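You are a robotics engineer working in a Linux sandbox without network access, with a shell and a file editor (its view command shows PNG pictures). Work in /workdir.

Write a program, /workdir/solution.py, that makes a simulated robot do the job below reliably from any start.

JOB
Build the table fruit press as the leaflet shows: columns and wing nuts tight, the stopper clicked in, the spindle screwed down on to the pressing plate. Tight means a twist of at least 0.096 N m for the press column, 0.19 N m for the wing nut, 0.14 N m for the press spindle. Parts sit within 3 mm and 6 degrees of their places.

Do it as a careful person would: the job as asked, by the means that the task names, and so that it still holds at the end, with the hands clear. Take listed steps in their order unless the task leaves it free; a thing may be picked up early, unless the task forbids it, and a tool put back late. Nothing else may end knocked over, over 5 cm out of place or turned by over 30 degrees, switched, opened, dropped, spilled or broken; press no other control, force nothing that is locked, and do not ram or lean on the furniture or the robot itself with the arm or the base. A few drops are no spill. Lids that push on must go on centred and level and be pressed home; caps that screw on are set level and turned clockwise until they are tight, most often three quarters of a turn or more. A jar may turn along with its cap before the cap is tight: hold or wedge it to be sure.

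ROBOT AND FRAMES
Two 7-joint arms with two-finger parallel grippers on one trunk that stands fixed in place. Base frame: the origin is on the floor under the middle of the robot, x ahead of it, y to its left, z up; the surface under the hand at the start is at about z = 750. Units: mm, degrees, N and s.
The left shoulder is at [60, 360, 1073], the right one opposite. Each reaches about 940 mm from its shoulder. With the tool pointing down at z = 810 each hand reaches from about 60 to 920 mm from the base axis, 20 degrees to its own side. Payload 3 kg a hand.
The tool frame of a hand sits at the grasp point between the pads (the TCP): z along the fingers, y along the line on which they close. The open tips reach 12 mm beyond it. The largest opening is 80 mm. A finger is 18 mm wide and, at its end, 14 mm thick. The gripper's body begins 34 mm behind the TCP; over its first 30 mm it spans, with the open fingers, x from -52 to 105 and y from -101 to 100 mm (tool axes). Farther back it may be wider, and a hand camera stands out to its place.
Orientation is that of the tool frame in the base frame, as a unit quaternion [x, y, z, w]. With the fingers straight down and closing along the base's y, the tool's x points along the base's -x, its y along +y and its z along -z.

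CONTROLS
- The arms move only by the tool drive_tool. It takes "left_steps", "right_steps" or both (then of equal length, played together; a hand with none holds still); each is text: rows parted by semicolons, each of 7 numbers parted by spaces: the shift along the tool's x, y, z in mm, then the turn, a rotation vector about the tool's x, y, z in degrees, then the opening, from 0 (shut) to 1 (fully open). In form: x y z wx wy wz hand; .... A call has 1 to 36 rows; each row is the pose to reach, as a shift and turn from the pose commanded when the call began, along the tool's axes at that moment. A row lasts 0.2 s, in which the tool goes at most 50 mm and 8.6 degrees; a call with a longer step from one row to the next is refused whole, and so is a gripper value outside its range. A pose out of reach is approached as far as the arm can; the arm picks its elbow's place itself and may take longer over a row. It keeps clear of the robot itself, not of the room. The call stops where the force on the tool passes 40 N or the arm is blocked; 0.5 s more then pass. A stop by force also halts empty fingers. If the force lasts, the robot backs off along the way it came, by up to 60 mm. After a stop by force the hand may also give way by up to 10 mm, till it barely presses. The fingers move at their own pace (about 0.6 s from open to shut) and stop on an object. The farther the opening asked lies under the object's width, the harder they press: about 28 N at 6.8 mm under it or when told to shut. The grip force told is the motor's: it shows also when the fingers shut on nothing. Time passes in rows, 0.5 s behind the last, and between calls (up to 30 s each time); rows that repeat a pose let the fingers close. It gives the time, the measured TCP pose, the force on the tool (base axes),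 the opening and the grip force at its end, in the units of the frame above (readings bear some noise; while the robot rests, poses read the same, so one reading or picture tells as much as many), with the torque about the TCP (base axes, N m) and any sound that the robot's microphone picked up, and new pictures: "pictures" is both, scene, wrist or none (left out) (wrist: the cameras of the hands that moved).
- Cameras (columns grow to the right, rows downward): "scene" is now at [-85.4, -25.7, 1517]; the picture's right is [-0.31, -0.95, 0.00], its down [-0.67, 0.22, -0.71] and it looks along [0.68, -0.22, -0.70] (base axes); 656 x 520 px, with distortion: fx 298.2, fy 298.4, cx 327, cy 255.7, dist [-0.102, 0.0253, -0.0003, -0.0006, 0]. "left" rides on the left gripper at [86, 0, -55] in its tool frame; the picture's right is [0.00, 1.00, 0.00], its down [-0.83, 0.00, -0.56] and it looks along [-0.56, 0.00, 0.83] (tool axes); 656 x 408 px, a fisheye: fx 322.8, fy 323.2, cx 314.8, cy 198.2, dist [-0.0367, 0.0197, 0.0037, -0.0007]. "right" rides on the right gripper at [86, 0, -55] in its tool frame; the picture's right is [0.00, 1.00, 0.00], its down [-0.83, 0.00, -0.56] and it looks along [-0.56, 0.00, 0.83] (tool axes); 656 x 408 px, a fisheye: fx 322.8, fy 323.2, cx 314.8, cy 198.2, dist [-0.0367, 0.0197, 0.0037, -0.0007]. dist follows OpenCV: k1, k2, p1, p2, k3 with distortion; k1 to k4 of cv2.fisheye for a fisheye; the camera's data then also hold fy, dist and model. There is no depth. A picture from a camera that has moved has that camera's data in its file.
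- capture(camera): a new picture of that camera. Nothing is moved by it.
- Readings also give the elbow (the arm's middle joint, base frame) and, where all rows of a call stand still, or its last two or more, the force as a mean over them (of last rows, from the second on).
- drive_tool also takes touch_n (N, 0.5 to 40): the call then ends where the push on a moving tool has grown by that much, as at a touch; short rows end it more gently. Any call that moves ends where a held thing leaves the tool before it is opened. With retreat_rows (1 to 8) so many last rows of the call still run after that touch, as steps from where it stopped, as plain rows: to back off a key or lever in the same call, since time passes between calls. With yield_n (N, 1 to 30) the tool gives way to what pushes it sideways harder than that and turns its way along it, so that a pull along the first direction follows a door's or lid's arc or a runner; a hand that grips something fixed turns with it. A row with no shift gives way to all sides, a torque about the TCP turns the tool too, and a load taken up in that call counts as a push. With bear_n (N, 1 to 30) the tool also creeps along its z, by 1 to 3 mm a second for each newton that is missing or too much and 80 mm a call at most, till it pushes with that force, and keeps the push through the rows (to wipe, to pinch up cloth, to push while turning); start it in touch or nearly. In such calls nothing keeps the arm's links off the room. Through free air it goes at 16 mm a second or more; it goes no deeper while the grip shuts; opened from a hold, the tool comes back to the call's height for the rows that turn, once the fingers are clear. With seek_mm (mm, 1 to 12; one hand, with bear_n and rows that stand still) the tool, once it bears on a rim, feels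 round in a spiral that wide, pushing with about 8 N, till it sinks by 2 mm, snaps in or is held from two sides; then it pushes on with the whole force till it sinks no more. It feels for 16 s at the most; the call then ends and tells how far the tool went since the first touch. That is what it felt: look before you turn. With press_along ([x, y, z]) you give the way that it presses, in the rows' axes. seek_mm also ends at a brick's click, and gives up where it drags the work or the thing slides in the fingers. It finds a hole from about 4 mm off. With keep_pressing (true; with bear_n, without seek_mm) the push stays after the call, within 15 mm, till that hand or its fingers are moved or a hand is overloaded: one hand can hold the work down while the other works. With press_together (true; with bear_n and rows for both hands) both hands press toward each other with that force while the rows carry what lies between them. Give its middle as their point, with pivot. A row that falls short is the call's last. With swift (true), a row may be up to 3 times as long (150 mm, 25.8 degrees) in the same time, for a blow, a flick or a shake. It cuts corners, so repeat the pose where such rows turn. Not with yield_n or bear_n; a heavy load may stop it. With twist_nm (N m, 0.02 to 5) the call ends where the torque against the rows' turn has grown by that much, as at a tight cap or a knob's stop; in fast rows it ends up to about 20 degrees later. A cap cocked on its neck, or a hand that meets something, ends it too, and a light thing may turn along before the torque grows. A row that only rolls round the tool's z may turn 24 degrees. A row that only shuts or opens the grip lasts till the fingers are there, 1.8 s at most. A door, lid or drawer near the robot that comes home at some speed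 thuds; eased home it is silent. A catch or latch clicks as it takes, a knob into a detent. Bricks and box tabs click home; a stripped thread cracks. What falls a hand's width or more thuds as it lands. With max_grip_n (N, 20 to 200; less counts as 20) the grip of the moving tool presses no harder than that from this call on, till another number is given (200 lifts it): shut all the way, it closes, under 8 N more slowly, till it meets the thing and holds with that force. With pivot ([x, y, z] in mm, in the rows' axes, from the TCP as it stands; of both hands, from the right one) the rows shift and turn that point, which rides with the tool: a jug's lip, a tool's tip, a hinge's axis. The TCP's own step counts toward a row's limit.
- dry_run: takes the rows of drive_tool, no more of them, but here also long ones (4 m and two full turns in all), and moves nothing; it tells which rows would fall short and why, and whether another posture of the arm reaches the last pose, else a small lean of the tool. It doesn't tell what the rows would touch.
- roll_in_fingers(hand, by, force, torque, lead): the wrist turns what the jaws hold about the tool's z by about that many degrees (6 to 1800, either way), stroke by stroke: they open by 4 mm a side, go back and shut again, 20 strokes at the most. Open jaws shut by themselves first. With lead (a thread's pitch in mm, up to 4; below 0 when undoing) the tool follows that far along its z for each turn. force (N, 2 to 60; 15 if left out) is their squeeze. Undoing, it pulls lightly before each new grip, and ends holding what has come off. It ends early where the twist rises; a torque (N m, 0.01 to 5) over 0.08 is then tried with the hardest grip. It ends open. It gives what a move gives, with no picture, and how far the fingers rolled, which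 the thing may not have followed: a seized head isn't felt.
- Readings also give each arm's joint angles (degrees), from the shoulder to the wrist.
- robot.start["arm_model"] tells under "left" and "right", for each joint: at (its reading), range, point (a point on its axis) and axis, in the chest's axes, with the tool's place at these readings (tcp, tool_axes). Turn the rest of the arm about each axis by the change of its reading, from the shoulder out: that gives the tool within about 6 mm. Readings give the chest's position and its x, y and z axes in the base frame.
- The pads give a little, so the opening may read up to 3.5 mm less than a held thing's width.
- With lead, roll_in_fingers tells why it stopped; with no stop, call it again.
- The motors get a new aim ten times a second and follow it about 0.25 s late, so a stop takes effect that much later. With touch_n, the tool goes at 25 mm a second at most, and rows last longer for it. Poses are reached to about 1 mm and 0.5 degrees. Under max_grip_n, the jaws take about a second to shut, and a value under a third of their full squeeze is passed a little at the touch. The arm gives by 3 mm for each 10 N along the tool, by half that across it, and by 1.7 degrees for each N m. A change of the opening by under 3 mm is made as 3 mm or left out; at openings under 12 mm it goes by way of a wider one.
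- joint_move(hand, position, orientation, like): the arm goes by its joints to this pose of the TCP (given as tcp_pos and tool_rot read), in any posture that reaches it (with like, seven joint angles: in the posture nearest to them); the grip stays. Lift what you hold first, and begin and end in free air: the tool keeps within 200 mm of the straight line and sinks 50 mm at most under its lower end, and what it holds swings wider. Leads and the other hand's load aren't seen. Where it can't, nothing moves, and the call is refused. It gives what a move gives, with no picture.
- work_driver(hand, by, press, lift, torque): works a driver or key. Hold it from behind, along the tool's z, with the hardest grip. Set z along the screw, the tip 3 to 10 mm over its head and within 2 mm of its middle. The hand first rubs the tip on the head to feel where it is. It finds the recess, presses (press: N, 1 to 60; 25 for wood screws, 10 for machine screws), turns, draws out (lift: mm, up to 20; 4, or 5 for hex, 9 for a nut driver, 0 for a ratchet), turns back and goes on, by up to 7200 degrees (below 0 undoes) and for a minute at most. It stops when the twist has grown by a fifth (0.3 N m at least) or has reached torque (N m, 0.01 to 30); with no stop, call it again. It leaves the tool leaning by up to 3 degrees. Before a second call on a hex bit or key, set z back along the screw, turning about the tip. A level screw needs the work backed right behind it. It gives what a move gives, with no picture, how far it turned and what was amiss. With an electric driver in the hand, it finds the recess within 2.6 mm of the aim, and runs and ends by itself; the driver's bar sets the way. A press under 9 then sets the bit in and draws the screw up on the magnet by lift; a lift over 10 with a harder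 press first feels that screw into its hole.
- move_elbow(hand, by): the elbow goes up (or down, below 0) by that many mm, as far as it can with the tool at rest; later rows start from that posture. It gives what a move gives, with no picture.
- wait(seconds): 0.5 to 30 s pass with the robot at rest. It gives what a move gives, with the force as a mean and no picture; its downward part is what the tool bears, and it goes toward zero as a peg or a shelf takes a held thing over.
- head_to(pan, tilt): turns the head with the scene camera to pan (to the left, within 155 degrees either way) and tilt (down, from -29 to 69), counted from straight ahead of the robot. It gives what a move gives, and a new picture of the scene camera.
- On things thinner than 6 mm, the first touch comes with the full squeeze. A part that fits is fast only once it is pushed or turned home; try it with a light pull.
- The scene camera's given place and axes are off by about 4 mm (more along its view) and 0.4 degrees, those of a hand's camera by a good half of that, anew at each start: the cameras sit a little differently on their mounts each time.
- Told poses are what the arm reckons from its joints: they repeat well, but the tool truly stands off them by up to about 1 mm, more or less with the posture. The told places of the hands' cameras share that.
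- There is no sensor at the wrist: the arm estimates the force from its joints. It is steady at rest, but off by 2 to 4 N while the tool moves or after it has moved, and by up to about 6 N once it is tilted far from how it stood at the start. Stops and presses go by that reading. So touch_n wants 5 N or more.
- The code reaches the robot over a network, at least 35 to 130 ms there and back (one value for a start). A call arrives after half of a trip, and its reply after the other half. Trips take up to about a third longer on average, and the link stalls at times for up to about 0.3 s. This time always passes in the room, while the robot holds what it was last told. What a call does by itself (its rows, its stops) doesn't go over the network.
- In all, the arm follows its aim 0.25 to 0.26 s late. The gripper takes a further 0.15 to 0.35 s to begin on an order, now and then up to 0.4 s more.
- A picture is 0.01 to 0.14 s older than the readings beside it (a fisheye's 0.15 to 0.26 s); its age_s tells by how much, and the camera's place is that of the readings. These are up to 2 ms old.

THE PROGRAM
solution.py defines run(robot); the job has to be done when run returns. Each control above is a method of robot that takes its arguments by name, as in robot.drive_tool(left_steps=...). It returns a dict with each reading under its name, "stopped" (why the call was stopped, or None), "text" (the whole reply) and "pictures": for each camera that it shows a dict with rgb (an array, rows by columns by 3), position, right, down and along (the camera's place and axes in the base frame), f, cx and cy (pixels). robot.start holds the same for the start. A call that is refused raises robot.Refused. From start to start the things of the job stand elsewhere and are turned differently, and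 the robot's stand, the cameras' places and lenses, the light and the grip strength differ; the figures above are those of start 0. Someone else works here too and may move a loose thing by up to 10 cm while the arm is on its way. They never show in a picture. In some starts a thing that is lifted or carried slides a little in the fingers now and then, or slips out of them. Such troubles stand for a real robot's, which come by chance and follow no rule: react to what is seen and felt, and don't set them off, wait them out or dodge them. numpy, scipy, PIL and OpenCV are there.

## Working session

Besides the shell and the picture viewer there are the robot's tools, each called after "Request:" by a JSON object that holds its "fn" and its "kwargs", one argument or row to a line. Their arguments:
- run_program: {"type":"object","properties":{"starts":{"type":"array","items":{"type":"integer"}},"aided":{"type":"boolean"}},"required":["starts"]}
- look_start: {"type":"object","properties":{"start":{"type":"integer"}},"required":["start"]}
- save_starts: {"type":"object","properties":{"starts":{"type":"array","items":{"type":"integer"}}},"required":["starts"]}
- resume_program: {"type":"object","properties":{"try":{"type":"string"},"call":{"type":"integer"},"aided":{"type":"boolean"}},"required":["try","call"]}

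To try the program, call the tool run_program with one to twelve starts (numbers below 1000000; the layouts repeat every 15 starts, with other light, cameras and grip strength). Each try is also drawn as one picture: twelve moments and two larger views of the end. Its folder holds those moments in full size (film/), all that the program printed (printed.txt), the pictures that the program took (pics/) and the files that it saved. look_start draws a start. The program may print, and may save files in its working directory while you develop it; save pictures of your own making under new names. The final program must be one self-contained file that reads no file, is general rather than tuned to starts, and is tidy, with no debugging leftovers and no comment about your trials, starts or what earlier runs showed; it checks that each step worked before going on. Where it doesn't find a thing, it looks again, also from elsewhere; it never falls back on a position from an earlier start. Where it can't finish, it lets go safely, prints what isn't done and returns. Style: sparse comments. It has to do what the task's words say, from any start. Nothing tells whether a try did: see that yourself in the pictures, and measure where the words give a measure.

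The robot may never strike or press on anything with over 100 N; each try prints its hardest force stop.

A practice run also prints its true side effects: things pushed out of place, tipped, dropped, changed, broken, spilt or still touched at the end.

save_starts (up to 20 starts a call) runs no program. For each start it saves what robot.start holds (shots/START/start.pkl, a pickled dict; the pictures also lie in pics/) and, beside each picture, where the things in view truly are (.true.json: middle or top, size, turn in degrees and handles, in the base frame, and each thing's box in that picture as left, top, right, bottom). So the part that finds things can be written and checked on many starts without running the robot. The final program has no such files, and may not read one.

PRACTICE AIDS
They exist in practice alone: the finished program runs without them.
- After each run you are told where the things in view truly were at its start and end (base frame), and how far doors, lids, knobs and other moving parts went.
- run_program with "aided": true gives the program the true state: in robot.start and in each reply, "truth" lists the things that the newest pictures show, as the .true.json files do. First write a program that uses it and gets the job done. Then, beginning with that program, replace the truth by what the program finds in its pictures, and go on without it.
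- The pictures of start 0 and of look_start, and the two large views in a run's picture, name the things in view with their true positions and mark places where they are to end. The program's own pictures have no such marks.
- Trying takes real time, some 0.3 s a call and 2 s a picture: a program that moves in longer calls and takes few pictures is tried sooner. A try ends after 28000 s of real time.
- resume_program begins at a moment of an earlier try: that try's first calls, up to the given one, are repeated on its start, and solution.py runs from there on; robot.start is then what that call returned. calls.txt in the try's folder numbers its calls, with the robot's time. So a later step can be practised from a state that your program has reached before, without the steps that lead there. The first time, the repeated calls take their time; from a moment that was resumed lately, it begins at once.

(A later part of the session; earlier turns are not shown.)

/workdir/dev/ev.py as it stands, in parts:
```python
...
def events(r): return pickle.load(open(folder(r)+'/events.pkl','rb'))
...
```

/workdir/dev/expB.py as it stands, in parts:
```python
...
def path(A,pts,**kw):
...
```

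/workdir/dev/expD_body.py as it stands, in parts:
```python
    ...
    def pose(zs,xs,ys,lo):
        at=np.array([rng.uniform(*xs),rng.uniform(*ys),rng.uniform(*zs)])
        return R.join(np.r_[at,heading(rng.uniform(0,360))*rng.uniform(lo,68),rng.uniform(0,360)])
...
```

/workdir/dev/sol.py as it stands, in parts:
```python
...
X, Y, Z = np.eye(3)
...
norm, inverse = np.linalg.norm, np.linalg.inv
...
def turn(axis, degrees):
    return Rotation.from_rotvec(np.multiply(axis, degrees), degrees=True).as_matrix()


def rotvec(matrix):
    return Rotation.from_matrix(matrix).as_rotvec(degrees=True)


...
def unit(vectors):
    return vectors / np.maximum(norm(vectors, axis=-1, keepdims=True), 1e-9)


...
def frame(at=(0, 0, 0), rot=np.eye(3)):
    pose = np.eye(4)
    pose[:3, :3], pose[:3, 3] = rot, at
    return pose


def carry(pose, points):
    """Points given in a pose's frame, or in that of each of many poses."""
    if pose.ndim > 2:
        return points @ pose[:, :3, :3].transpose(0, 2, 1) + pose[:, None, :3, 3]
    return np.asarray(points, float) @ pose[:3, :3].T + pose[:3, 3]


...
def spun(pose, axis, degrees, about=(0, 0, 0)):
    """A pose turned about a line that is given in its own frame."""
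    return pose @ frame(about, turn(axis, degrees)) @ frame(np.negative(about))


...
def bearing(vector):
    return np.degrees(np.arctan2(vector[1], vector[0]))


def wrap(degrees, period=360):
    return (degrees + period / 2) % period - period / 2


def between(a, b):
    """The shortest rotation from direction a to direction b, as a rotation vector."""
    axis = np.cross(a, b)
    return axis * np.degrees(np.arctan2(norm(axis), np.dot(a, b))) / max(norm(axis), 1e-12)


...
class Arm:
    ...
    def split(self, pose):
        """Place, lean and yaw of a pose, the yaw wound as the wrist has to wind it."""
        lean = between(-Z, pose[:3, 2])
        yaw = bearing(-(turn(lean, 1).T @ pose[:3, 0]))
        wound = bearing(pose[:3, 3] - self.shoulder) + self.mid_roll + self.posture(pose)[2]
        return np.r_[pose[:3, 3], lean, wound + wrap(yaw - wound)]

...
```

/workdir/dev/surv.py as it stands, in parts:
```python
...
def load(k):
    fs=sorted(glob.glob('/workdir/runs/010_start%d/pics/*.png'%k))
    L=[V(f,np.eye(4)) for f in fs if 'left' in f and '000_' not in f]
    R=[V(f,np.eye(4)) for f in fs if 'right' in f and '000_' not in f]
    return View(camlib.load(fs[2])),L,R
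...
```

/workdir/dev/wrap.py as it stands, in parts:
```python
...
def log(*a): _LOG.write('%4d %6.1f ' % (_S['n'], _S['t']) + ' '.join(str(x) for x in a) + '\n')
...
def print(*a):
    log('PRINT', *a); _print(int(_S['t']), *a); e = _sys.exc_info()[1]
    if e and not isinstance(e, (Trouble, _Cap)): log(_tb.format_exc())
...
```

```bash
cd /workdir && grep -c "was blocked" runs/01[3-8]_start*/log.txt | grep -v ":0"; grep -h "was blocked" runs/01[3-8]_start*/log.txt | cut -c1-260; python3 -c "
import pickle,glob,numpy as np
np.set_printoptions(suppress=True,precision=3,linewidth=200)
s=pickle.load(open(sorted(glob.glob('shots/*/start.pkl'))[0],'rb'))
for side in ('left','right'):
    m=s['arm_model'][side]
    for k,v in m.items(): print(side,k,np.array(v) if not isinstance(v,str) else v)
print(s['chest position'],s['chest axes'])
print([k for k in s])
"
```

```text
runs/015_start18/log.txt:2
runs/015_start37/log.txt:9
runs/015_start42/log.txt:1
runs/018_start180/log.txt:3
runs/018_start59/log.txt:1
runs/018_start65/log.txt:2
runs/018_start67/log.txt:2
 655  945.1   .r pick/lower_round n1 [ 724.2 -368.   811. ] L27 Y1 g23.3 F [ 0. -0. -1.] T-0.08 q [0, 5, -6] stopped in row 1 (right hand): the arm was blocked (forearm on something outside); the commanded pose is now t  
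 656  947.6   .r lower_round/feel n9 [ 724.9 -367.2  809.2] L27 Y1 g23.3 F [-1. -1. -0.] T-0.14 q [0, 5, -6] stopped in row 6 (right hand): the arm was blocked (forearm on something outside); the commanded pose is now t  
 605  900.3   .r lower_round/feel n7 [ 747.4 -281.7  806.6] L31 Y82 g40.0 F [-1.  0.  0.] T-0.16 q [-4, -29, -51] stopped in row 4 (right hand): the arm was blocked (forearm on something outside); the commanded pose is now t  
 862 1321.6   .r travel/go n11 [ 809.4 -267.6  816.2] L41 Y96 g23.4 F [-0.  0.  0.] T-0.23 q [-9, -34, -63] stopped in row 11 (right hand): the arm was blocked (forearm on something outside); the commanded pose is now   
 873 1333.3   .r travel/go n13 [ 810.2 -267.5  816.2] L42 Y96 g23.0 F [-1. -0.  0.] T-0.26 q [-9, -35, -63] stopped in row 13 (right hand): the arm was blocked; the commanded pose is now the measured one  
 884 1345.2   .r travel/go n13 [ 809.9 -266.6  816.8] L42 Y96 g23.6 F [0. 0. 1.] T-0.34 q [-8, -35, -63] stopped in row 13 (right hand): the arm was blocked; the commanded pose is now the measured one  
 895 1356.8   .r travel/go n13 [ 811.  -266.6  816.7] L42 Y96 g23.8 F [-1. -1.  0.] T-0.24 q [-8, -35, -63] stopped in row 13 (right hand): the arm was blocked; the commanded pose is now the measured one  
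 906 1368.7   .r travel/go n13 [ 810.1 -266.2  817. ] L42 Y96 g23.8 F [ 1. -0.  0.] T-0.34 q [-8, -35, -63] stopped in row 13 (right hand): the arm was blocked; the commanded pose is now the measured one  
 917 1380.5   .r travel/go n13 [ 809.5 -266.7  817.6] L43 Y95 g23.0 F [ 0. -1. -0.] T-0.37 q [-8, -35, -62] stopped in row 13 (right hand): the arm was blocked (forearm on something outside); the commanded pose is now   
 928 1392.5   .r travel/go n13 [ 809.2 -267.8  816.4] L43 Y95 g23.8 F [ 0. -0.  1.] T-0.32 q [-8, -35, -62] stopped in row 13 (right hand): the arm was blocked (forearm on something outside); the commanded pose is now   
 939 1404.4   .r travel/go n13 [ 810.8 -266.7  815.6] L42 Y95 g23.9 F [-0. -0.  1.] T-0.35 q [-8, -35, -62] stopped in row 13 (right hand): the arm was blocked; the commanded pose is now the measured one  
  75  108.3   .r enter/feel n5 [ 725.7 -401.9  796.2] L32 Y90 g13.9 F [-0. -0. -0.] T0.20 q [-33, -10, -74] stopped in row 3 (right hand): the arm was blocked (forearm on something outside); the commanded pose is now t  
 683  985.7   .r travel/go n18 [ 618.8 -508.5  899. ] L60 Y66 g11.0 F [3. 2. 0.] T-0.07 q [113, 0, -70] stopped in row 17 (right hand): the arm was blocked (forearm on something outside); the commanded pose is now   
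 685  986.8   .r travel/go n10 [ 618.7 -508.7  899.8] L59 Y63 g11.0 F [ 2.  2. -0.] T-0.07 q [114, 1, -70] stopped in row 2 (right hand): the arm was blocked (forearm on something outside); the commanded pose is now t  
 686  988.0   .r lower_here/feel n16 [ 621.4 -508.2  898.8] L59 Y63 g11.0 F [ 2.  1. -0.] T-0.20 q [114, 1, -69] stopped in row 4 (right hand): the arm was blocked (forearm on something outside); the commanded pose is now t  
 703 1012.5   .r travel/go n10 [ 783.2 -394.2  821.4] L26 Y-30 g23.8 F [-2. -0. -1.] T0.18 q [-20, -1, 36] stopped in row 10 (right hand): the arm was blocked (forearm on something outside); the commanded pose is now   
 481  651.2   .r travel/go n12 [ 613.7 -401.9  809. ] L39 Y9 g37.0 F [ 1. -1. -3.] T0.04 q [-69, 46, -39] stopped in row 9 (right hand): the arm was blocked (forearm on something outside); the commanded pose is now t  
 482  652.8   .r lower_here/feel n7 [ 617.7 -401.1  806. ] L38 Y9 g37.0 F [ 2. -1. -4.] T-0.11 q [-68, 46, -39] stopped in row 4 (right hand): the arm was blocked (forearm on something outside); the commanded pose is now t  
 664  929.9   .r travel/go n11 [ 771.8 -280.6  855.4] L41 Y121 g23.9 F [-1. -0. -2.] T0.28 q [-21, -41, -73] stopped in row 10 (right hand): the arm was blocked (forearm on something outside); the commanded pose is now   
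 675  940.7   .r travel/go n7 [ 776.1 -293.1  860.5] L27 Y-59 g23.8 F [-1. -1. -1.] T0.16 q [-42, 9, 68] stopped in row 6 (right hand): the arm was blocked (forearm on something outside); the commanded pose is now t  
left at [ 15.2    0.19   5.64 113.93  -0.02  65.87  20.85]
left range [[-164.  164.]
 [ -99.   99.]
 [-164.  164.]
 [   6.  174.]
 [-164.  164.]
 [ -33.  179.]
 [-209.  119.]]
left point [[ 60.  360.    0. ]
 [ 60.  360.    0. ]
 [ 61.  359.7 316. ]
 [138.1 330.4 315.7]
 [497.2 193.6 234.1]
 [497.2 193.6 234.1]
 [579.4 162.3 127.1]]
left axis [[ 0.     0.    -1.   ]
 [ 0.262  0.965  0.   ]
 [-0.003  0.001 -1.   ]
 [ 0.356  0.934 -0.   ]
 [-0.853  0.325  0.409]
 [ 0.356  0.934 -0.   ]
 [-0.     0.     1.   ]]
left slides [False False False False False False False]
left tcp [579.4 162.2  27.1]
left tool_axes [[-1.  0. -0.]
 [ 0.  1. -0.]
 [ 0. -0. -1.]]
right at [  1.76 -10.25   0.13 134.43   0.01  55.73   1.81]
right range [[-164.  164.]
 [ -99.   99.]
 [-164.  164.]
 [   6.  174.]
 [-164.  164.]
 [ -33.  179.]
 [-209.  119.]]
right point [[  60.  -360.     0. ]
 [  60.  -360.     0. ]
 [   3.8 -361.7  311. ]
 [  84.9 -359.1  325.6]
 [ 448.8 -347.2  178.1]
 [ 448.8 -347.2  178.1]
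 [ 536.9 -344.3   71.3]]
right axis [[ 0.     0.     1.   ]
 [-0.031  1.     0.   ]
 [-0.178 -0.005  0.984]
 [-0.033  1.    -0.   ]
 [ 0.827  0.027 -0.562]
 [-0.033  1.    -0.   ]
 [ 0.002 -0.    -1.   ]]
right slides [False False False False False False False]
right tcp [ 537.  -344.3  -28.7]
right tool_axes [[-1.    -0.001 -0.002]
 [-0.001  1.    -0.   ]
 [ 0.002 -0.    -1.   ]]
[0.0, 0.1, 1073.0] [[1.0, 0.0004, 0.0], [-0.0004, 1.0, 0.0], [0.0, 0.0, 1.0]]
['stopped', 'text', 'time', 'left_tcp_pos', 'left_tool_rot', 'left_ft_force', 'left_ft_torque', 'left_finger_gap', 'left_gripper_force', 'left_joint angles', 'left_elbow', 'right_tcp_pos', 'right_tool_rot', 'right_ft_force', 'right_ft_torque', 'right_finger_gap', 'right_gripper_force', 'right_joint angles', 'right_elbow', 'chest position', 'chest axes', 'head pan, tilt', 'pictures', 'arm_model']
```

```bash
cd /workdir && cat src/20_shapes.py && cat dev/dl.py && sed -n 1,200p dev/mock.py
```

```text
# ---------------------------------------------------------------- shapes

def placed(edges, pose):
    vectors = (edges[:, 3:12].reshape(-1, 3) @ pose[:3, :3].T).reshape(-1, 9)
    return np.c_[carry(pose, edges[:, :3]), vectors, edges[:, 12:]]


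def prism(outline, low, high, pose=np.eye(4), smooth=False, hollow=False, seen=True, hard=True):
    """A convex solid: its face planes and points along its edges.

    An edge point is a row of place, direction, two face normals, sharpness and length.
    """
    ring = np.c_[np.array(outline, float), np.zeros(len(outline))]
    sides = np.roll(ring, -1, 0) - ring
    normals = np.cross(sides, Z) / norm(sides, axis=1)[:, None]
    facing = -normals if hollow else normals
    spacing = 3 if seen else 8
    rows = []

    def edge(start, way, one, two, sharp, bulge=False):
        count = max(1, round(norm(way) / spacing))
        for k in range(count):
            point, along = start + way * (k + 0.5) / count, way / norm(way)
            if bulge:
                point[:2] *= norm(start[:2]) / norm(point[:2])
                along = np.cross(Z, point) / norm(point[:2])
            rows.append([*point, *along, *one, *two, sharp, norm(way) / count])

    for k, corner in enumerate(ring):
        edge(corner + low * Z, sides[k], facing[k], -Z, True, smooth)
        edge(corner + high * Z, sides[k], facing[k], Z, True, smooth)
        if not hollow:
            edge(corner + low * Z, (high - low) * Z, facing[k - 1], facing[k], not smooth)
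    planes = np.r_[np.c_[normals, -(normals * ring).sum(1)], [[0, 0, -1, low], [0, 0, 1, -high]]]
    planes = planes[np.arange(18) % len(planes)] @ inverse(pose)
    return dict(edges=placed(np.array(rows), pose), planes=planes, seen=seen, hard=hard and not hollow)


def block(x0, x1, y0, y1, z0, z1, pose=np.eye(4), **how):
    return prism([(x0, y0), (x1, y0), (x1, y1), (x0, y1)], z0, z1, pose, **how)


def rod(radius, low, high, x=0, y=0, rot=np.eye(3), z=0, **how):
    outline = [radius * heading(a)[:2] for a in np.arange(16) * 22.5]
    return prism(outline, low, high, frame((x, y, z), rot), smooth=True, **how)


def tube(inner, outer, low, high):
    """A ring: round edges for the eye, straight pieces for what it hides and blocks."""
    a, b = heading(-15)[:2], heading(15)[:2]
    corner = min(1.04 * inner, outer - 1.5)
    pieces = [prism([corner * a, outer * a, outer * b, corner * b], low, high, frame(rot=turn(Z, 30 * k)), seen=False)
              for k in range(12)]
    return [rod(outer, low, high, hard=False), rod(inner, low, high, hollow=True), *pieces]


def lathe(*profile):
    """The outline, for the eye alone, of a smooth body with these radii at these heights."""
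    points = np.array([(radius, 0, z) for radius, z in profile], float)
    ways = np.diff(points, axis=0)
    normals, lengths = unit(np.cross(Y, ways)), norm(ways, axis=1)
    rows = [[*point, *Y, *one, *two, 0, 0.39 * point[0]] for point, one, two in zip(points[1:], normals, normals[1:])]
    for point, way, normal, length, count in zip(points, ways, normals, lengths, np.ceil(lengths / 3)):
        rows += [[*(point + way * share), *unit(way), *turn(Z, -11.25) @ normal, *turn(Z, 11.25) @ normal, 0, length / count]
                 for share in (np.arange(count) + 0.5) / count]
    edges = [placed(np.array(rows), frame(rot=turn(Z, 22.5 * k))) for k in range(16)]
    return dict(edges=np.concatenate(edges), seen=True, hard=False)


class Shape:
    def __init__(self, *solids):
        hard = [solid for solid in solids if solid['hard']]
        self.edges = np.concatenate([solid['edges'] for solid in solids if solid['seen']] or [np.zeros((0, 14))])
        self.planes = np.array([solid['planes'] for solid in hard])
        self.pieces = [solid['edges'][:, :3] for solid in hard]
        self.points = np.concatenate(self.pieces)
        self.middle = (self.points.min(0) + self.points.max(0)) / 2
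        self.radius = norm(self.points - self.middle, axis=1).max()


class Thing:
    def __init__(self, shape, pose):
        self.shape = shape
        self.pose = self.first_pose = pose

    @property
    def middle(self):
        return carry(self.pose, self.shape.middle)


# Sizes are those of the kit. Parts have their origin at the foot, with z up as they are mounted.
SIDEWAYS = turn(X, 90)
POCKETS = [frame(50 * heading(36 * k), turn(Z, 36 * k)) for k in range(10)]
SLOTS = [frame((x, 188 + 46 * k, 4)) for k in range(5) for x in (-78, -22)]
WING = [(7, 1.5), (19.4, 13), (18.7, 20.4), (12, 20.2), (7, 9)]

BASE = Shape(
    *tube(82, 85, 18, 40), *tube(42, 59.6, 24, 40), rod(82, 18, 24, seen=False),
    *[block(-4.6, 4.6, -11.6, 11.6, 24, 40, pocket, hollow=True) for pocket in POCKETS],
    *[block(-69.7, 69.7, y - 13.5, y + 13.5, 0, 17.6) for y in (-105, 105)],
    *[block(-15.4, 15.4, y - 18.5, y + 18.5, 17.6, 35.4) for y in (-102.6, 102.6)],
    *[rod(3.8, 35.4, 49.5, 0, y) for y in (-105, 105)],
    rod(10, 23, 24.5, -71), rod(5.3, 24, 24.5, -71, hollow=True))
BOARD = Shape(
    block(-140, 190, -410, 410, -12, 0),
    block(-102, -78, -202, -178, 0, 12.3), rod(5, 0, 12.3, -90, -190, hollow=True),
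    block(-33.3, 3.3, -323.3, -286.7, 0, 26), rod(6.2, 0, 26, -15, -305, hollow=True),
    *[rod(3.5, 0, 8, x, y) for x, y in ((-90, -270), (-90, -340), (-15, -190), (50, -190))],
    *[block(135, 165, y - 5, y + 5, 0, 10) for y in (-50, 50)],
    *[block(x - 6, x + 6, y - 14.7, y + 14.7, 0, 8.7) for x in (-77, 77) for y in (-105, 105)],
    *[block(-49.5, 49.5, y - 6, y + 6, 0, 8.7) for y in (-127, 127)],
    block(-89.6, -10.4, 170, 390, 0, 17.5),
    *[block(-4.8, 4.8, -12, 12, 0, 13.5, slot, hollow=True) for slot in SLOTS])
LABEL = Shape(block(-133, -111, -55, 55, 0, 0.3))
TABLE = Shape(block(0, 825, -618, 618, -5, 0))
LEAFLET = Shape(block(0, 4, -210, 210, 3, 301, frame(rot=turn(Y, 29))))

STOPPER = Shape(rod(4.7, 0, 7), rod(7.7, 7, 25), rod(9, 25, 37), rod(7.6, 38.3, 38.4))
COLUMN = Shape(rod(8, 0, 97), rod(4, 97, 127))
SLAT = Shape(block(-4.3, 4.3, -11.5, 11.5, 0, 84.5))
HOOP = Shape(rod(58.2, 0, 18.8, hard=False), rod(46.4, 16, 18.8, hollow=True), *tube(46.4, 60, 0, 18.8)[2:],
             block(58.2, 77, -6.6, 6.6, 0, 19), block(-77, -58.2, -6.6, 6.6, 0, 19))
PLATE = Shape(rod(40.5, 0, 12), rod(14, 12, 98.5))
BAR = Shape(block(-15, 15, -120, 120, 0, 18), rod(13, 18, 22), rod(6.5, 0, 22, hollow=True),
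            *[rod(4.5, 0, 18, 0, y, hollow=True) for y in (-105, 105)])
NUT = Shape(rod(8.3, 0, 10.1), rod(4, 0, 10.1, hollow=True),
            *[prism(WING, -1.75, 1.75, frame(rot=turn(Z, a) @ SIDEWAYS)) for a in (0, 180)])
SPINDLE = Shape(lathe((0, -1), (2, -0.6), (3.7, 0.6), (4.6, 2.4), (4.85, 4), (4.85, 62.6)), rod(2.5, -1, 2, seen=False),
                rod(5.2, 2, 62.6, seen=False), rod(9.8, 62.6, 79), rod(4.85, -41.5, 41.5, rot=turn(Y, 90), z=71.7))

FINGER = Shape(block(-9, 9, 0, 14, -7, 12, seen=False),
               prism([(0, -7), (14, -7), (26, -25), (26, -34), (8, -34)][::-1], -10, 10,
                     frame(rot=np.array([Y, Z, X]).T), seen=False))
PAD = Shape(block(-8.7, 8.7, 0, 9.3, -6.3, 8.8), block(8.6, 8.7, 9.3, 14.2, -6, 9))
PAD.edges = PAD.edges[(PAD.edges[:, 1] > 2) & ((PAD.edges[:, 1] < 9) | (PAD.edges[:, 0] > 8.65) & (PAD.edges[:, 5] > 0.9))]
PALM = Shape(block(-22, 22, -102, 102, -100, -33, seen=False), block(-54, -22, -20, 20, -86, -43, seen=False))
CAMERA = Shape(block(70, 110, -17, 17, -84, -45, seen=False), block(22, 70, -15, 15, -100, -72, seen=False))
LENS = frame((86, 0, -55), np.array([[0, -0.8265, -0.563], [1, 0, 0], [0, -0.563, 0.8265]]))


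def fingers(gap):
    return [frame(gap / 2 * y, np.array([X, y, Z])) for y in (Y, -Y)]
import sys; sys.path.insert(0,'/workdir/dev')
from sol import *
import sol
import camlib, glob, json, time
from camlib import sheet
np.set_printoptions(suppress=True,precision=2,linewidth=200)
def V(f,corr=None,gap=79.9):
    if not f.startswith('/'): 
        r,n=f.split(':'); f=glob.glob('/workdir/runs/%s/pics/%s_*.png'%(r,n))[0]
    d=camlib.load(f)
    if corr is None: corr=nudge(np.array(camlib.CAL0['left' if 'left' in f else 'right']))
    v=View(d,corr,gap); v.f=f; return v
def draw(v,things,at=None,r=60,size=400,occl=True,gamma=.8,others=[]):
    if at is None: s=size/408; o=np.zeros(2); W,H=int(656*s),size
    else:
        rp=r*323/norm(at-v.eye); s=size/2/rp; o=v.project(np.array(at,float))-rp; W=H=size
    im=cv2.warpAffine(np.float32(v.rgb),np.float32([[s,0,-o[0]*s],[0,s,-o[1]*s]]),(W,H),flags=cv2.INTER_CUBIC)
    im=np.ascontiguousarray((255*np.clip(im/255,0,1)**gamma).astype(np.uint8))
    for t in things:
        b=v.blockers([x for x in things+others if x is not t],t.middle,t.shape.radius) if occl else None
        P,T,L=v.outline(t.shape,t.pose,b)
        for p,q in zip(v.project(P-T*.35),v.project(P+T*.35)):
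            cv2.line(im,tuple(((p-o)*s*16).astype(int)),tuple(((q-o)*s*16).astype(int)),(0,255,255),1,cv2.LINE_AA,4)
    return im
C0=frame((630,-210,762))
"""Kinematic stand-in for the robot with perfect sight: checks logic, row limits and collisions."""
from dl import *
import pickle, traceback, random
class Refused(Exception): pass
def depth(points,thing):
    p=carry(inverse(thing.pose),points); s=thing.shape
    p=p[((p>s.points.min(0)-1)&(p<s.points.max(0)+1)).all(1)]
    if not len(p): return -9
    return -((s.planes[...,:3]@p.T+s.planes[...,3:]).max(1)).min()
def grounded(p,g):
    r=rested(p.kind,p.pose,g)
    if norm(rotvec(r[:3,:3]@p.pose[:3,:3].T))<6 and abs(r[2,3]-p.pose[2,3])<3: return r
    rise=g.rise(carry(p.pose,p.shape.points),-2); return moved(p.pose,rise*Z) if abs(rise)<2.5 else p.pose
class Mock:
    Refused=Refused
    def __init__(s,k,world=None,verbose=True,drops=0):
        s.start=pickle.load(open('/workdir/shots/%d/start.pkl'%k,'rb')); s.t=0; s.n=0; s.v=verbose; s.pics=0; s.drops=drops
        w=world or pickle.load(open('/workdir/dev/world%d.pkl'%k,'rb'))
        s.T=[Thing(sh,p) for sh,(n,p) in zip((BASE,BOARD,LABEL,TABLE,LEAFLET),w)]+[Part(KINDS[n],p) for n,p in w[5:]]
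        for p in s.T[5:]: p.turned=0; p.pose=grounded(p,Relief(s.T[:5]))
        s.A={d:dict(pose=frame(s.start[d+'_tcp_pos'],Rotation.from_quat(s.start[d+'_tool_rot']).as_matrix()),gap=79.9,held=None) for d in('left','right')}
        s.model={d:Arm(s,d) for d in s.A}; s.hits={}
    def reply(s,stopped=None,**kw):
        r=dict(stopped=stopped,text='',time=s.t,**kw); s.n+=1
        for d,a in s.A.items():
            r[d+'_tcp_pos']=a['pose'][:3,3]; r[d+'_tool_rot']=Rotation.from_matrix(a['pose'][:3,:3]).as_quat(); r[d+'_finger_gap']=a['gap']; r[d+'_joint angles']=[0]*7
            h=a['held']; r[d+'_ft_force']=[0,0,0]; r[d+'_ft_torque']=[0,0,.5 if h and h.kind.thread and h.turned>h.kind.thread.degrees else 0]
        return r
    def capture(s,camera):
        p=dict(s.start['pictures'][camera]); c=s.A[camera]['pose']@LENS; s.pics+=1
        p.update(position=c[:3,3],right=c[:3,0],down=c[:3,1],along=c[:3,2]); return dict(pictures={camera:p})
    def dry_run(s,**kw): return dict(text='every row is in reach')
    def joint_move(s,hand,position,**kw):
        s.t+=5; s.A[hand]['pose']=upright(position,0); print('   (joint move)'); return s.reply()
    def hole(s,p,pose):
        for host,hs in ((s.T[0],p.kind.seats),(s.T[1],p.kind.stands)):
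            for l,d in hs:
                g=host.pose@l
                if norm((g-pose)[:2,3])<2 and tilt(pose)<8 and (pose-g)[2,3]<d+1: return g,host
        return None,None
    def drive_tool(s,swift=False,touch_n=None,bear_n=None,twist_nm=None,**kw):
        d='left' if 'left_steps' in kw else 'right'; a=s.A[d]; rows=[np.array(r.split(),float) for r in kw[d+'_steps'].split(';')]
        assert 1<=len(rows)<=36
        s.t+=.6; p0=a['pose']; prev=np.zeros(7); stop=None; heard=None
        for r in rows:
            dr=rotvec(turn(prev[3:6],1).T@turn(r[3:6],1)); lim=25.8 if swift else 24 if norm(dr[:2])<1e-3 else 8.6
            if norm(r[:3]-prev[:3])>(150 if swift else 50) or norm(dr)>lim: raise Refused('row too long %s %s'%(r-prev,dr))
            prev=r
        if bear_n: s.t+=2; return s.reply(heard='snap' if bear_n>20 else None)
        for r in rows:
            s.t+=.2; goal=p0@nudge(r[:6]); start=a['pose']; rel=inverse(start)@goal; ch=np.r_[rel[:3,3],rotvec(rel[:3,:3])]
            o=r[6]*80; h=a['held']
            if h and o>a['gap']+1:
                g,host=s.hole(h,h.pose)
                if g is None:
                    rest=max((nearest_rest(h.kind,rs,downward(h.pose)) for rs,_ in h.kind.rests),key=lambda m:-m[2]@downward(h.pose))
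                    rot=turn(between(h.pose[:3,:3]@-rest[2],-Z),1)@h.pose[:3,:3]; h.pose=frame(h.middle-rot@h.shape.middle,rot)
                    h.pose=moved(h.pose,Relief(s.T[:5]).rise(carry(h.pose,h.shape.points))*Z)
                elif not h.kind.thread or host is s.T[1]: h.pose=at_height(h.pose,g[2,3])
                a['held']=h=None
            if o==0 and not h and a['gap']>1:
                line=carry(start,np.outer(np.arange(-40,40,.5),Y)[:,None]+np.array([[x,0,z] for x in np.linspace(-8,8,9) for z in np.linspace(-5,11,9)]))
                line=line[abs(np.arange(-40,40,.5))<a['gap']/2]
                for p in s.T[5:]:
                    if norm(p.middle-start[:3,3])<p.shape.radius+20:
                        ins=[i for i,l in enumerate(line) if depth(l,p)>0]
                        if ins: a['held']=h=p; a['hold']=inverse(start)@p.pose; a['gap']=(ins[-1]-ins[0]+1)*.5-.5
            if not h: a['gap']=o
            n=int(max(1,norm(ch[:3])/(.3 if touch_n else 12),norm(ch[3:])/6))
            for i in range(1,n+1):
                pose=start@nudge(ch*i/n)
                g,host=s.hole(h,h.pose) if h else (None,None)
                if h and h.kind.thread and host is s.T[0] and twist_nm:
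                    th=h.kind.thread
                    if h.turned>th.degrees: stop='the torque grew'; break
                    h.turned+=ch[5]/n; h.pose=at_height(pose@a['hold'],g[2,3]-th.travel*h.turned/th.degrees)
                elif h:
                    new=pose@a['hold']
                    if touch_n and (new[2,3]<g[2,3] if g is not None else max(depth(carry(new,h.shape.points),t) for t in (s.T[1],s.T[3]))>.3): stop='touch on the row'; break
                    h.pose=new
                elif touch_n and max(depth(carry(pose,tips(a['gap'])),t) for t in s.T)>.3: stop='touch on the row'; break
                a['pose']=pose
                if touch_n and i<n: continue
                far,bend,roll,_=s.model[d].posture(pose)
                if far>722 or bend>47 or abs(roll)>164: s.hit('reach',(int(far),int(bend),int(roll)),1)
                pts=carry(pose,np.r_[tips(a['gap']),BODY])
                for t in s.T:
                    if t is h or norm(t.middle-pose[:3,3])>t.shape.radius+220: continue
                    nm=t.kind.name if isinstance(t,Part) else 'fixed%d'%s.T.index(t)
                    s.hit('hand',nm,depth(pts,t))
                    if h and g is None: s.hit(h.kind.name,nm,depth(carry(h.pose,h.shape.points),t)-.5)
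            if stop: break
            if h and swift and not twist_nm and s.drops and random.random()<s.drops:
                rot=turn(Z,random.uniform(0,360))@random.choice(h.kind.rests)[0]; h.pose=frame(h.middle-rot@h.shape.middle,rot)
                h.pose=moved(h.pose,Relief([t for t in s.T if t is not h]).rise(carry(h.pose,h.shape.points))*Z); a['held']=None; a['gap']=0
                print('   (dropped at',h.middle,')'); stop='the held thing left the tool'; break
        return s.reply(stop)
    def hit(s,a,b,dp):
        if dp>.4 and s.hits.get((a,b),-9)<s.n-3: s.hits[a,b]=s.n; print('   HIT',a,b,'%.1f'%dp,'call',s.n,[f.name for f in traceback.extract_stack() if f.filename.endswith('sol.py')][-4:])
def patch(m):
    def true(shape,pose):
        p=min((t for t in m.T if t.shape is shape),key=lambda t:norm(t.middle-carry(pose,shape.middle))).pose.copy()
        if shape in (STOPPER,COLUMN,PLATE): p=spun(p,Z,bearing((inverse(p)@pose)[:3,0]))
        elif shape in (SLAT,HOOP,BAR,NUT,SPINDLE) and (inverse(p)@pose)[0,0]<0: p=spun(p,Z,180)
        return p
    def locate_(kind,views,things,near=None,reach=1000,hints=(),odd=False):
        c=[t for t in m.T[5:] if t.kind is kind and all(norm(t.middle-o.middle)>9 for o in things if o.shape is t.shape) and (near is None or norm(t.middle-near)<reach)]
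        return (.5,min(c,key=lambda t:0 if near is None else norm(t.middle-near)).pose.copy()) if c else (0,None)
    sol.fit=lambda shape,pose,*a,**k:true(shape,pose); sol.slid=lambda shape,pose,*a:pose; sol.View.still_shows=lambda *a:True
    sol.slide=lambda shape,poses,*a:true(shape,poses[0]); sol.agreement=lambda *a:.5; sol.find_fingers=lambda v:0
    sol.locate=locate_; sol.View.explain=lambda *a:0
_plan=Job.plan
def plan(s,part,**kw):
    t=time.time(); leg=_plan(s,part,**kw); m=vars(s.robot).get('r',s.robot)
    if leg and m.v:
        a,b=[leg.arm.split(p@leg.grasp.pose) for p in (leg.source,leg.goal.host.pose@leg.goal.local)]
        print('%4d %-7s %s c%.1f %s %s lean%2.0f yaw%4.0f -> %s%s lean%2.0f yaw%4.0f grip%s o%d %.1fs'%(m.t,part.kind.name,leg.arm.side[0],leg.cost,'R' if leg.grasp.rough else ' ',a[:3].astype(int),norm(a[3:6]),a[6],'seat' if leg.goal.host is s.base else 'stand' if leg.goal.depth else 'spot',b[:3].astype(int),norm(b[3:6]),b[6],leg.grasp.pose[:3,3].round(),leg.grasp.opening-leg.grasp.width,time.time()-t))
    elif not leg: qprint('NO LEG',part.kind.name,str(part.middle))
    return leg
Job.plan=plan
def setup(k,**kw):
    m=Mock(k,**kw); patch(m); j=Job(m); j.take_stock(); return m,j
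_pr=print; _last=[None]
def qprint(*a):
    if a not in _last[-2:]: _pr(*a)
    e=sys.exc_info()[1]
    if e and not isinstance(e,Trouble): traceback.print_exc()
    _last.append(a)
sol.print=qprint
if __name__=='__main__':
    for k in map(int,sys.argv[1:]):
        m=Mock(k); patch(m); t=time.time(); print('== layout',k); sol.run(m); print('sim',int(m.t),'calls',m.n,'pics',m.pics,'cpu',int(time.time()-t),'MB',__import__('resource').getrusage(0).ru_maxrss//1024)
```

```bash
cd /workdir && cat > dev/kin.py <<'EOF'
"""exact kinematics + link spheres; python3 dev/kin.py GLOB [limit]"""
import sys,re,pickle,glob
sys.path.insert(0,'/workdir/dev')
from dl import *
from scipy.optimize import least_squares
from scipy.spatial import cKDTree
S0=pickle.load(open('/workdir/shots/0/start.pkl','rb'))
def fk(side,q):
    m=S0['arm_model'][side]; T=frame(S0['chest position']); P=[];A=[]
    for k in range(7):
        P.append(carry(T,m['point'][k])); A.append(T[:3,:3]@m['axis'][k])
        T=spun(T,unit(np.array(m['axis'][k])),q[k]-m['at'][k],m['point'][k])
    return T@frame(m['tcp'],np.array(m['tool_axes']).T),np.array(P),np.array(A)
def ik(side,pose,q357,q0=None):
    best=None
    b=bearing(pose[:3,3]-np.array([60,360 if side=='left' else -360,0])); sg=-1 if side=='left' else 1
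    for q in ([q0] if q0 is not None else [])+[[wrap(sg*b-q357[0]*f),s,q357[0],100,q357[1],80,q357[2]] for s in (25,-25) for f in (1,.5)]:
        def res(q):
            d=inverse(pose)@fk(side,q)[0]; return np.r_[d[:3,3],4*rotvec(d[:3,:3]),1.5*(q[2::2]-q357)]
        r=least_squares(res,np.array(q,float),max_nfev=30)
        if best is None or r.cost<best.cost: best=r
        if r.cost<4: break
    return best.x,best.cost
def spheres(side,q):
    T,P,A=fk(side,q); wrist=P[4]; fa=A[4]*np.sign(A[4]@(wrist-P[3])); left=A[5]; z=T[:3,2]; hub=T[:3,3]-207*z
    S=[('housing',wrist+82*left,48),('link6',wrist,52),('hub',hub-35*z,46),('hub',hub+20*z,44),('flange',hub+77*z+60*T[:3,1],30),('flange',hub+77*z-60*T[:3,1],30)]
    S+=[('slim',wrist-t*fa+80*left,32) for t in (50,100,150,200)]+[('fore',wrist-t*fa,57) for t in (215,260,320)]+[('elbow',P[3],70)]
    return S,P
def swivel(side,q):
    T,P,A=fk(side,q); u=unit(P[4]-P[0]); e=P[3]-P[0]; e=e-(e@u)*u; up=unit(Z-u[2]*u); return np.degrees(np.arctan2(np.cross(up,e)@u,up@e))
PAT=re.compile(r'\s*(\d+)\s+\S+\s+\.([lr]) (\S+) n\d+ \[([^\]]*)\] L(\d+) Y(-?\d+) .* q \[([^\]]*)\](.*)')
def calls(run):
    for l in open(run+'/log.txt'):
        m=PAT.match(l)
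        if m: yield int(m[1]),dict(l='left',r='right')[m[2]],m[3],np.array(m[4].split(),float),float(m[5]),float(m[6]),np.array(m[7].split(','),float),m[8]
def solve(side,at,L,Yaw,q357):
    """lean direction is not logged: solve for it too"""
    best=None; b=bearing(at-np.array([60,360 if side=='left' else -360,0])); sg=-1 if side=='left' else 1
    sol_=[]
    for s in (25,-25):
      for q6 in (40,80,120):
        def res(x):
            q=np.array([x[0],x[1],q357[0],x[2],q357[1],x[3],q357[2]]); T=fk(side,q)[0]; lean=between(-Z,T[:3,2]); yaw=bearing(-(turn(lean,1).T@T[:3,0]))
            return np.r_[T[:3,3]-at,3*(norm(lean)-L),3*wrap(yaw-Yaw)]
        r=least_squares(res,[wrap(sg*b-q357[0]),s,100,q6],max_nfev=25); x=r.x
        if 6<x[2]<174: sol_.append((r.cost,np.array([wrap(x[0]),x[1],q357[0],x[2],q357[1],x[3],q357[2]])))
        if L<3 and r.cost<8: return sol_[-1:]
    sol_.sort(key=lambda s:s[0]); out=[]
    for c,q in sol_:
        if c<max(12,sol_[0][0]+1) and all(abs(q-o[1]).max()>3 for o in out): out.append((c,q))
    return out
if __name__=='__main__':
  for run in sorted(glob.glob('/workdir/runs/'+sys.argv[1])):
    E=[e for e in pickle.load(open(run+'/events.pkl','rb')) if len(e['things'])>15]; lim=float(sys.argv[2]) if len(sys.argv)>2 else 0
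    for n,side,who,at,L,Yw,q357,rest in calls(run):
        blocked='blocked' in rest
        if not (blocked or lim and L>15 and ('lower_round' in who or 'enter/feel' in who)): continue
        e=max([e for e in E if e['n']<=n] or E[:1],key=lambda e:e['n'])
        things=[(s,carry(p,getattr(sol,s).points)) for s,p in e['things'] if s not in('TABLE','LABEL')]
        for c,q in solve(side,at,L,Yw,q357):
            S,P=spheres(side,q); d=min((norm(pts-ctr,axis=1).min()-r,nm,s) for nm,ctr,r in S for s,pts in things+[('table',np.array([[max(ctr[0],500),ctr[1],755]]))])
            if blocked or d[0]<lim: print(run[-12:],n,who,'BLOCKED' if blocked else '',at,'L%d'%L,'cost%.0f'%c,q.round(),'swivel %.0f'%swivel(side,q),'clear %.0f %s %s'%d)
EOF
python3 dev/kin.py '01[58]_*'
```

```text
/015_start18 655 pick/lower_round BLOCKED [ 724.2 -368.   811. ] L27 cost0 [  0.  38.   0. 118.   5.  -3.  -6.] swivel 0 clear 6 flange BAR
/015_start18 655 pick/lower_round BLOCKED [ 724.2 -368.   811. ] L27 cost5 [-2. 57.  0. 66.  5. 83. -6.] swivel 0 clear 108 housing NUT
/015_start18 656 lower_round/feel BLOCKED [ 724.9 -367.2  809.2] L27 cost0 [  0.  38.   0. 118.   5.  -3.  -6.] swivel 0 clear 6 flange BAR
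/015_start18 656 lower_round/feel BLOCKED [ 724.9 -367.2  809.2] L27 cost6 [-2. 58.  0. 66.  5. 83. -6.] swivel 0 clear 106 housing NUT
/015_start37 605 lower_round/feel BLOCKED [ 747.4 -281.7  806.6] L31 cost5 [ 16.  52.  -4.  80. -29.  63. -51.] swivel -3 clear 12 housing COLUMN
/015_start37 862 travel/go BLOCKED [ 809.4 -267.6  816.2] L41 cost5 [ 21.  64.  -9.  59. -34.  69. -63.] swivel -8 clear 4 housing BAR
/015_start37 873 travel/go BLOCKED [ 810.2 -267.5  816.2] L42 cost2 [ 21.  65.  -9.  58. -35.  70. -63.] swivel -8 clear 2 housing BAR
/015_start37 884 travel/go BLOCKED [ 809.9 -266.6  816.8] L42 cost8 [ 20.  65.  -8.  57. -35.  71. -63.] swivel -7 clear 6 housing BAR
/015_start37 895 travel/go BLOCKED [ 811.  -266.6  816.7] L42 cost9 [ 20.  65.  -8.  57. -35.  71. -63.] swivel -7 clear 6 housing BAR
/015_start37 906 travel/go BLOCKED [ 810.1 -266.2  817. ] L42 cost8 [ 20.  65.  -8.  57. -35.  71. -63.] swivel -7 clear 6 housing BAR
/015_start37 917 travel/go BLOCKED [ 809.5 -266.7  817.6] L43 cost17 [ 21.  66.  -8.  56. -35.  73. -62.] swivel -7 clear 7 housing BAR
/015_start37 928 travel/go BLOCKED [ 809.2 -267.8  816.4] L43 cost17 [ 20.  66.  -8.  56. -35.  73. -62.] swivel -7 clear 6 housing BAR
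/015_start37 939 travel/go BLOCKED [ 810.8 -266.7  815.6] L42 cost8 [ 20.  65.  -8.  57. -35.  71. -62.] swivel -7 clear 5 housing BAR
/015_start42 75 enter/feel BLOCKED [ 725.7 -401.9  796.2] L32 cost1 [ 31.  51. -33.  97. -10.  41. -74.] swivel -25 clear 5 housing COLUMN
018_start180 683 travel/go BLOCKED [ 618.8 -508.5  899. ] L60 cost1 [-123.  -64.  113.  109.    0.   60.  -70.] swivel -56 clear 3 housing BAR
018_start180 685 travel/go BLOCKED [ 618.7 -508.7  899.8] L59 cost1 [-125.  -63.  114.  106.    1.   65.  -70.] swivel -55 clear 2 housing NUT
018_start180 686 lower_here/feel BLOCKED [ 621.4 -508.2  898.8] L59 cost0 [-125.  -64.  114.  106.    1.   64.  -69.] swivel -55 clear 1 housing NUT
/018_start59 703 travel/go BLOCKED [ 783.2 -394.2  821.4] L26 cost0 [ 17.  46. -20. 102.  -1.  12.  36.] swivel -14 clear 6 housing NUT
/018_start65 481 travel/go BLOCKED [ 613.7 -401.9  809. ] L39 cost3 [ 48.  77. -69.  87.  46.  97. -39.] swivel -66 clear 4 housing COLUMN
/018_start65 482 lower_here/feel BLOCKED [ 617.7 -401.1  806. ] L38 cost1 [ 47.  76. -68.  87.  46.  96. -39.] swivel -65 clear 4 housing COLUMN
/018_start67 664 travel/go BLOCKED [ 771.8 -280.6  855.4] L41 cost4 [ 30.  44. -21.  94. -41.  40. -73.] swivel -15 clear 2 housing NUT
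/018_start67 675 travel/go BLOCKED [ 776.1 -293.1  860.5] L27 cost3 [ 44.  52. -42.  92.   9.  40.  68.] swivel -32 clear 19 housing NUT
/018_start67 675 travel/go BLOCKED [ 776.1 -293.1  860.5] L27 cost3 [ 42.  56. -42.  83.   9.  53.  68.] swivel -34 clear 32 housing NUT
```

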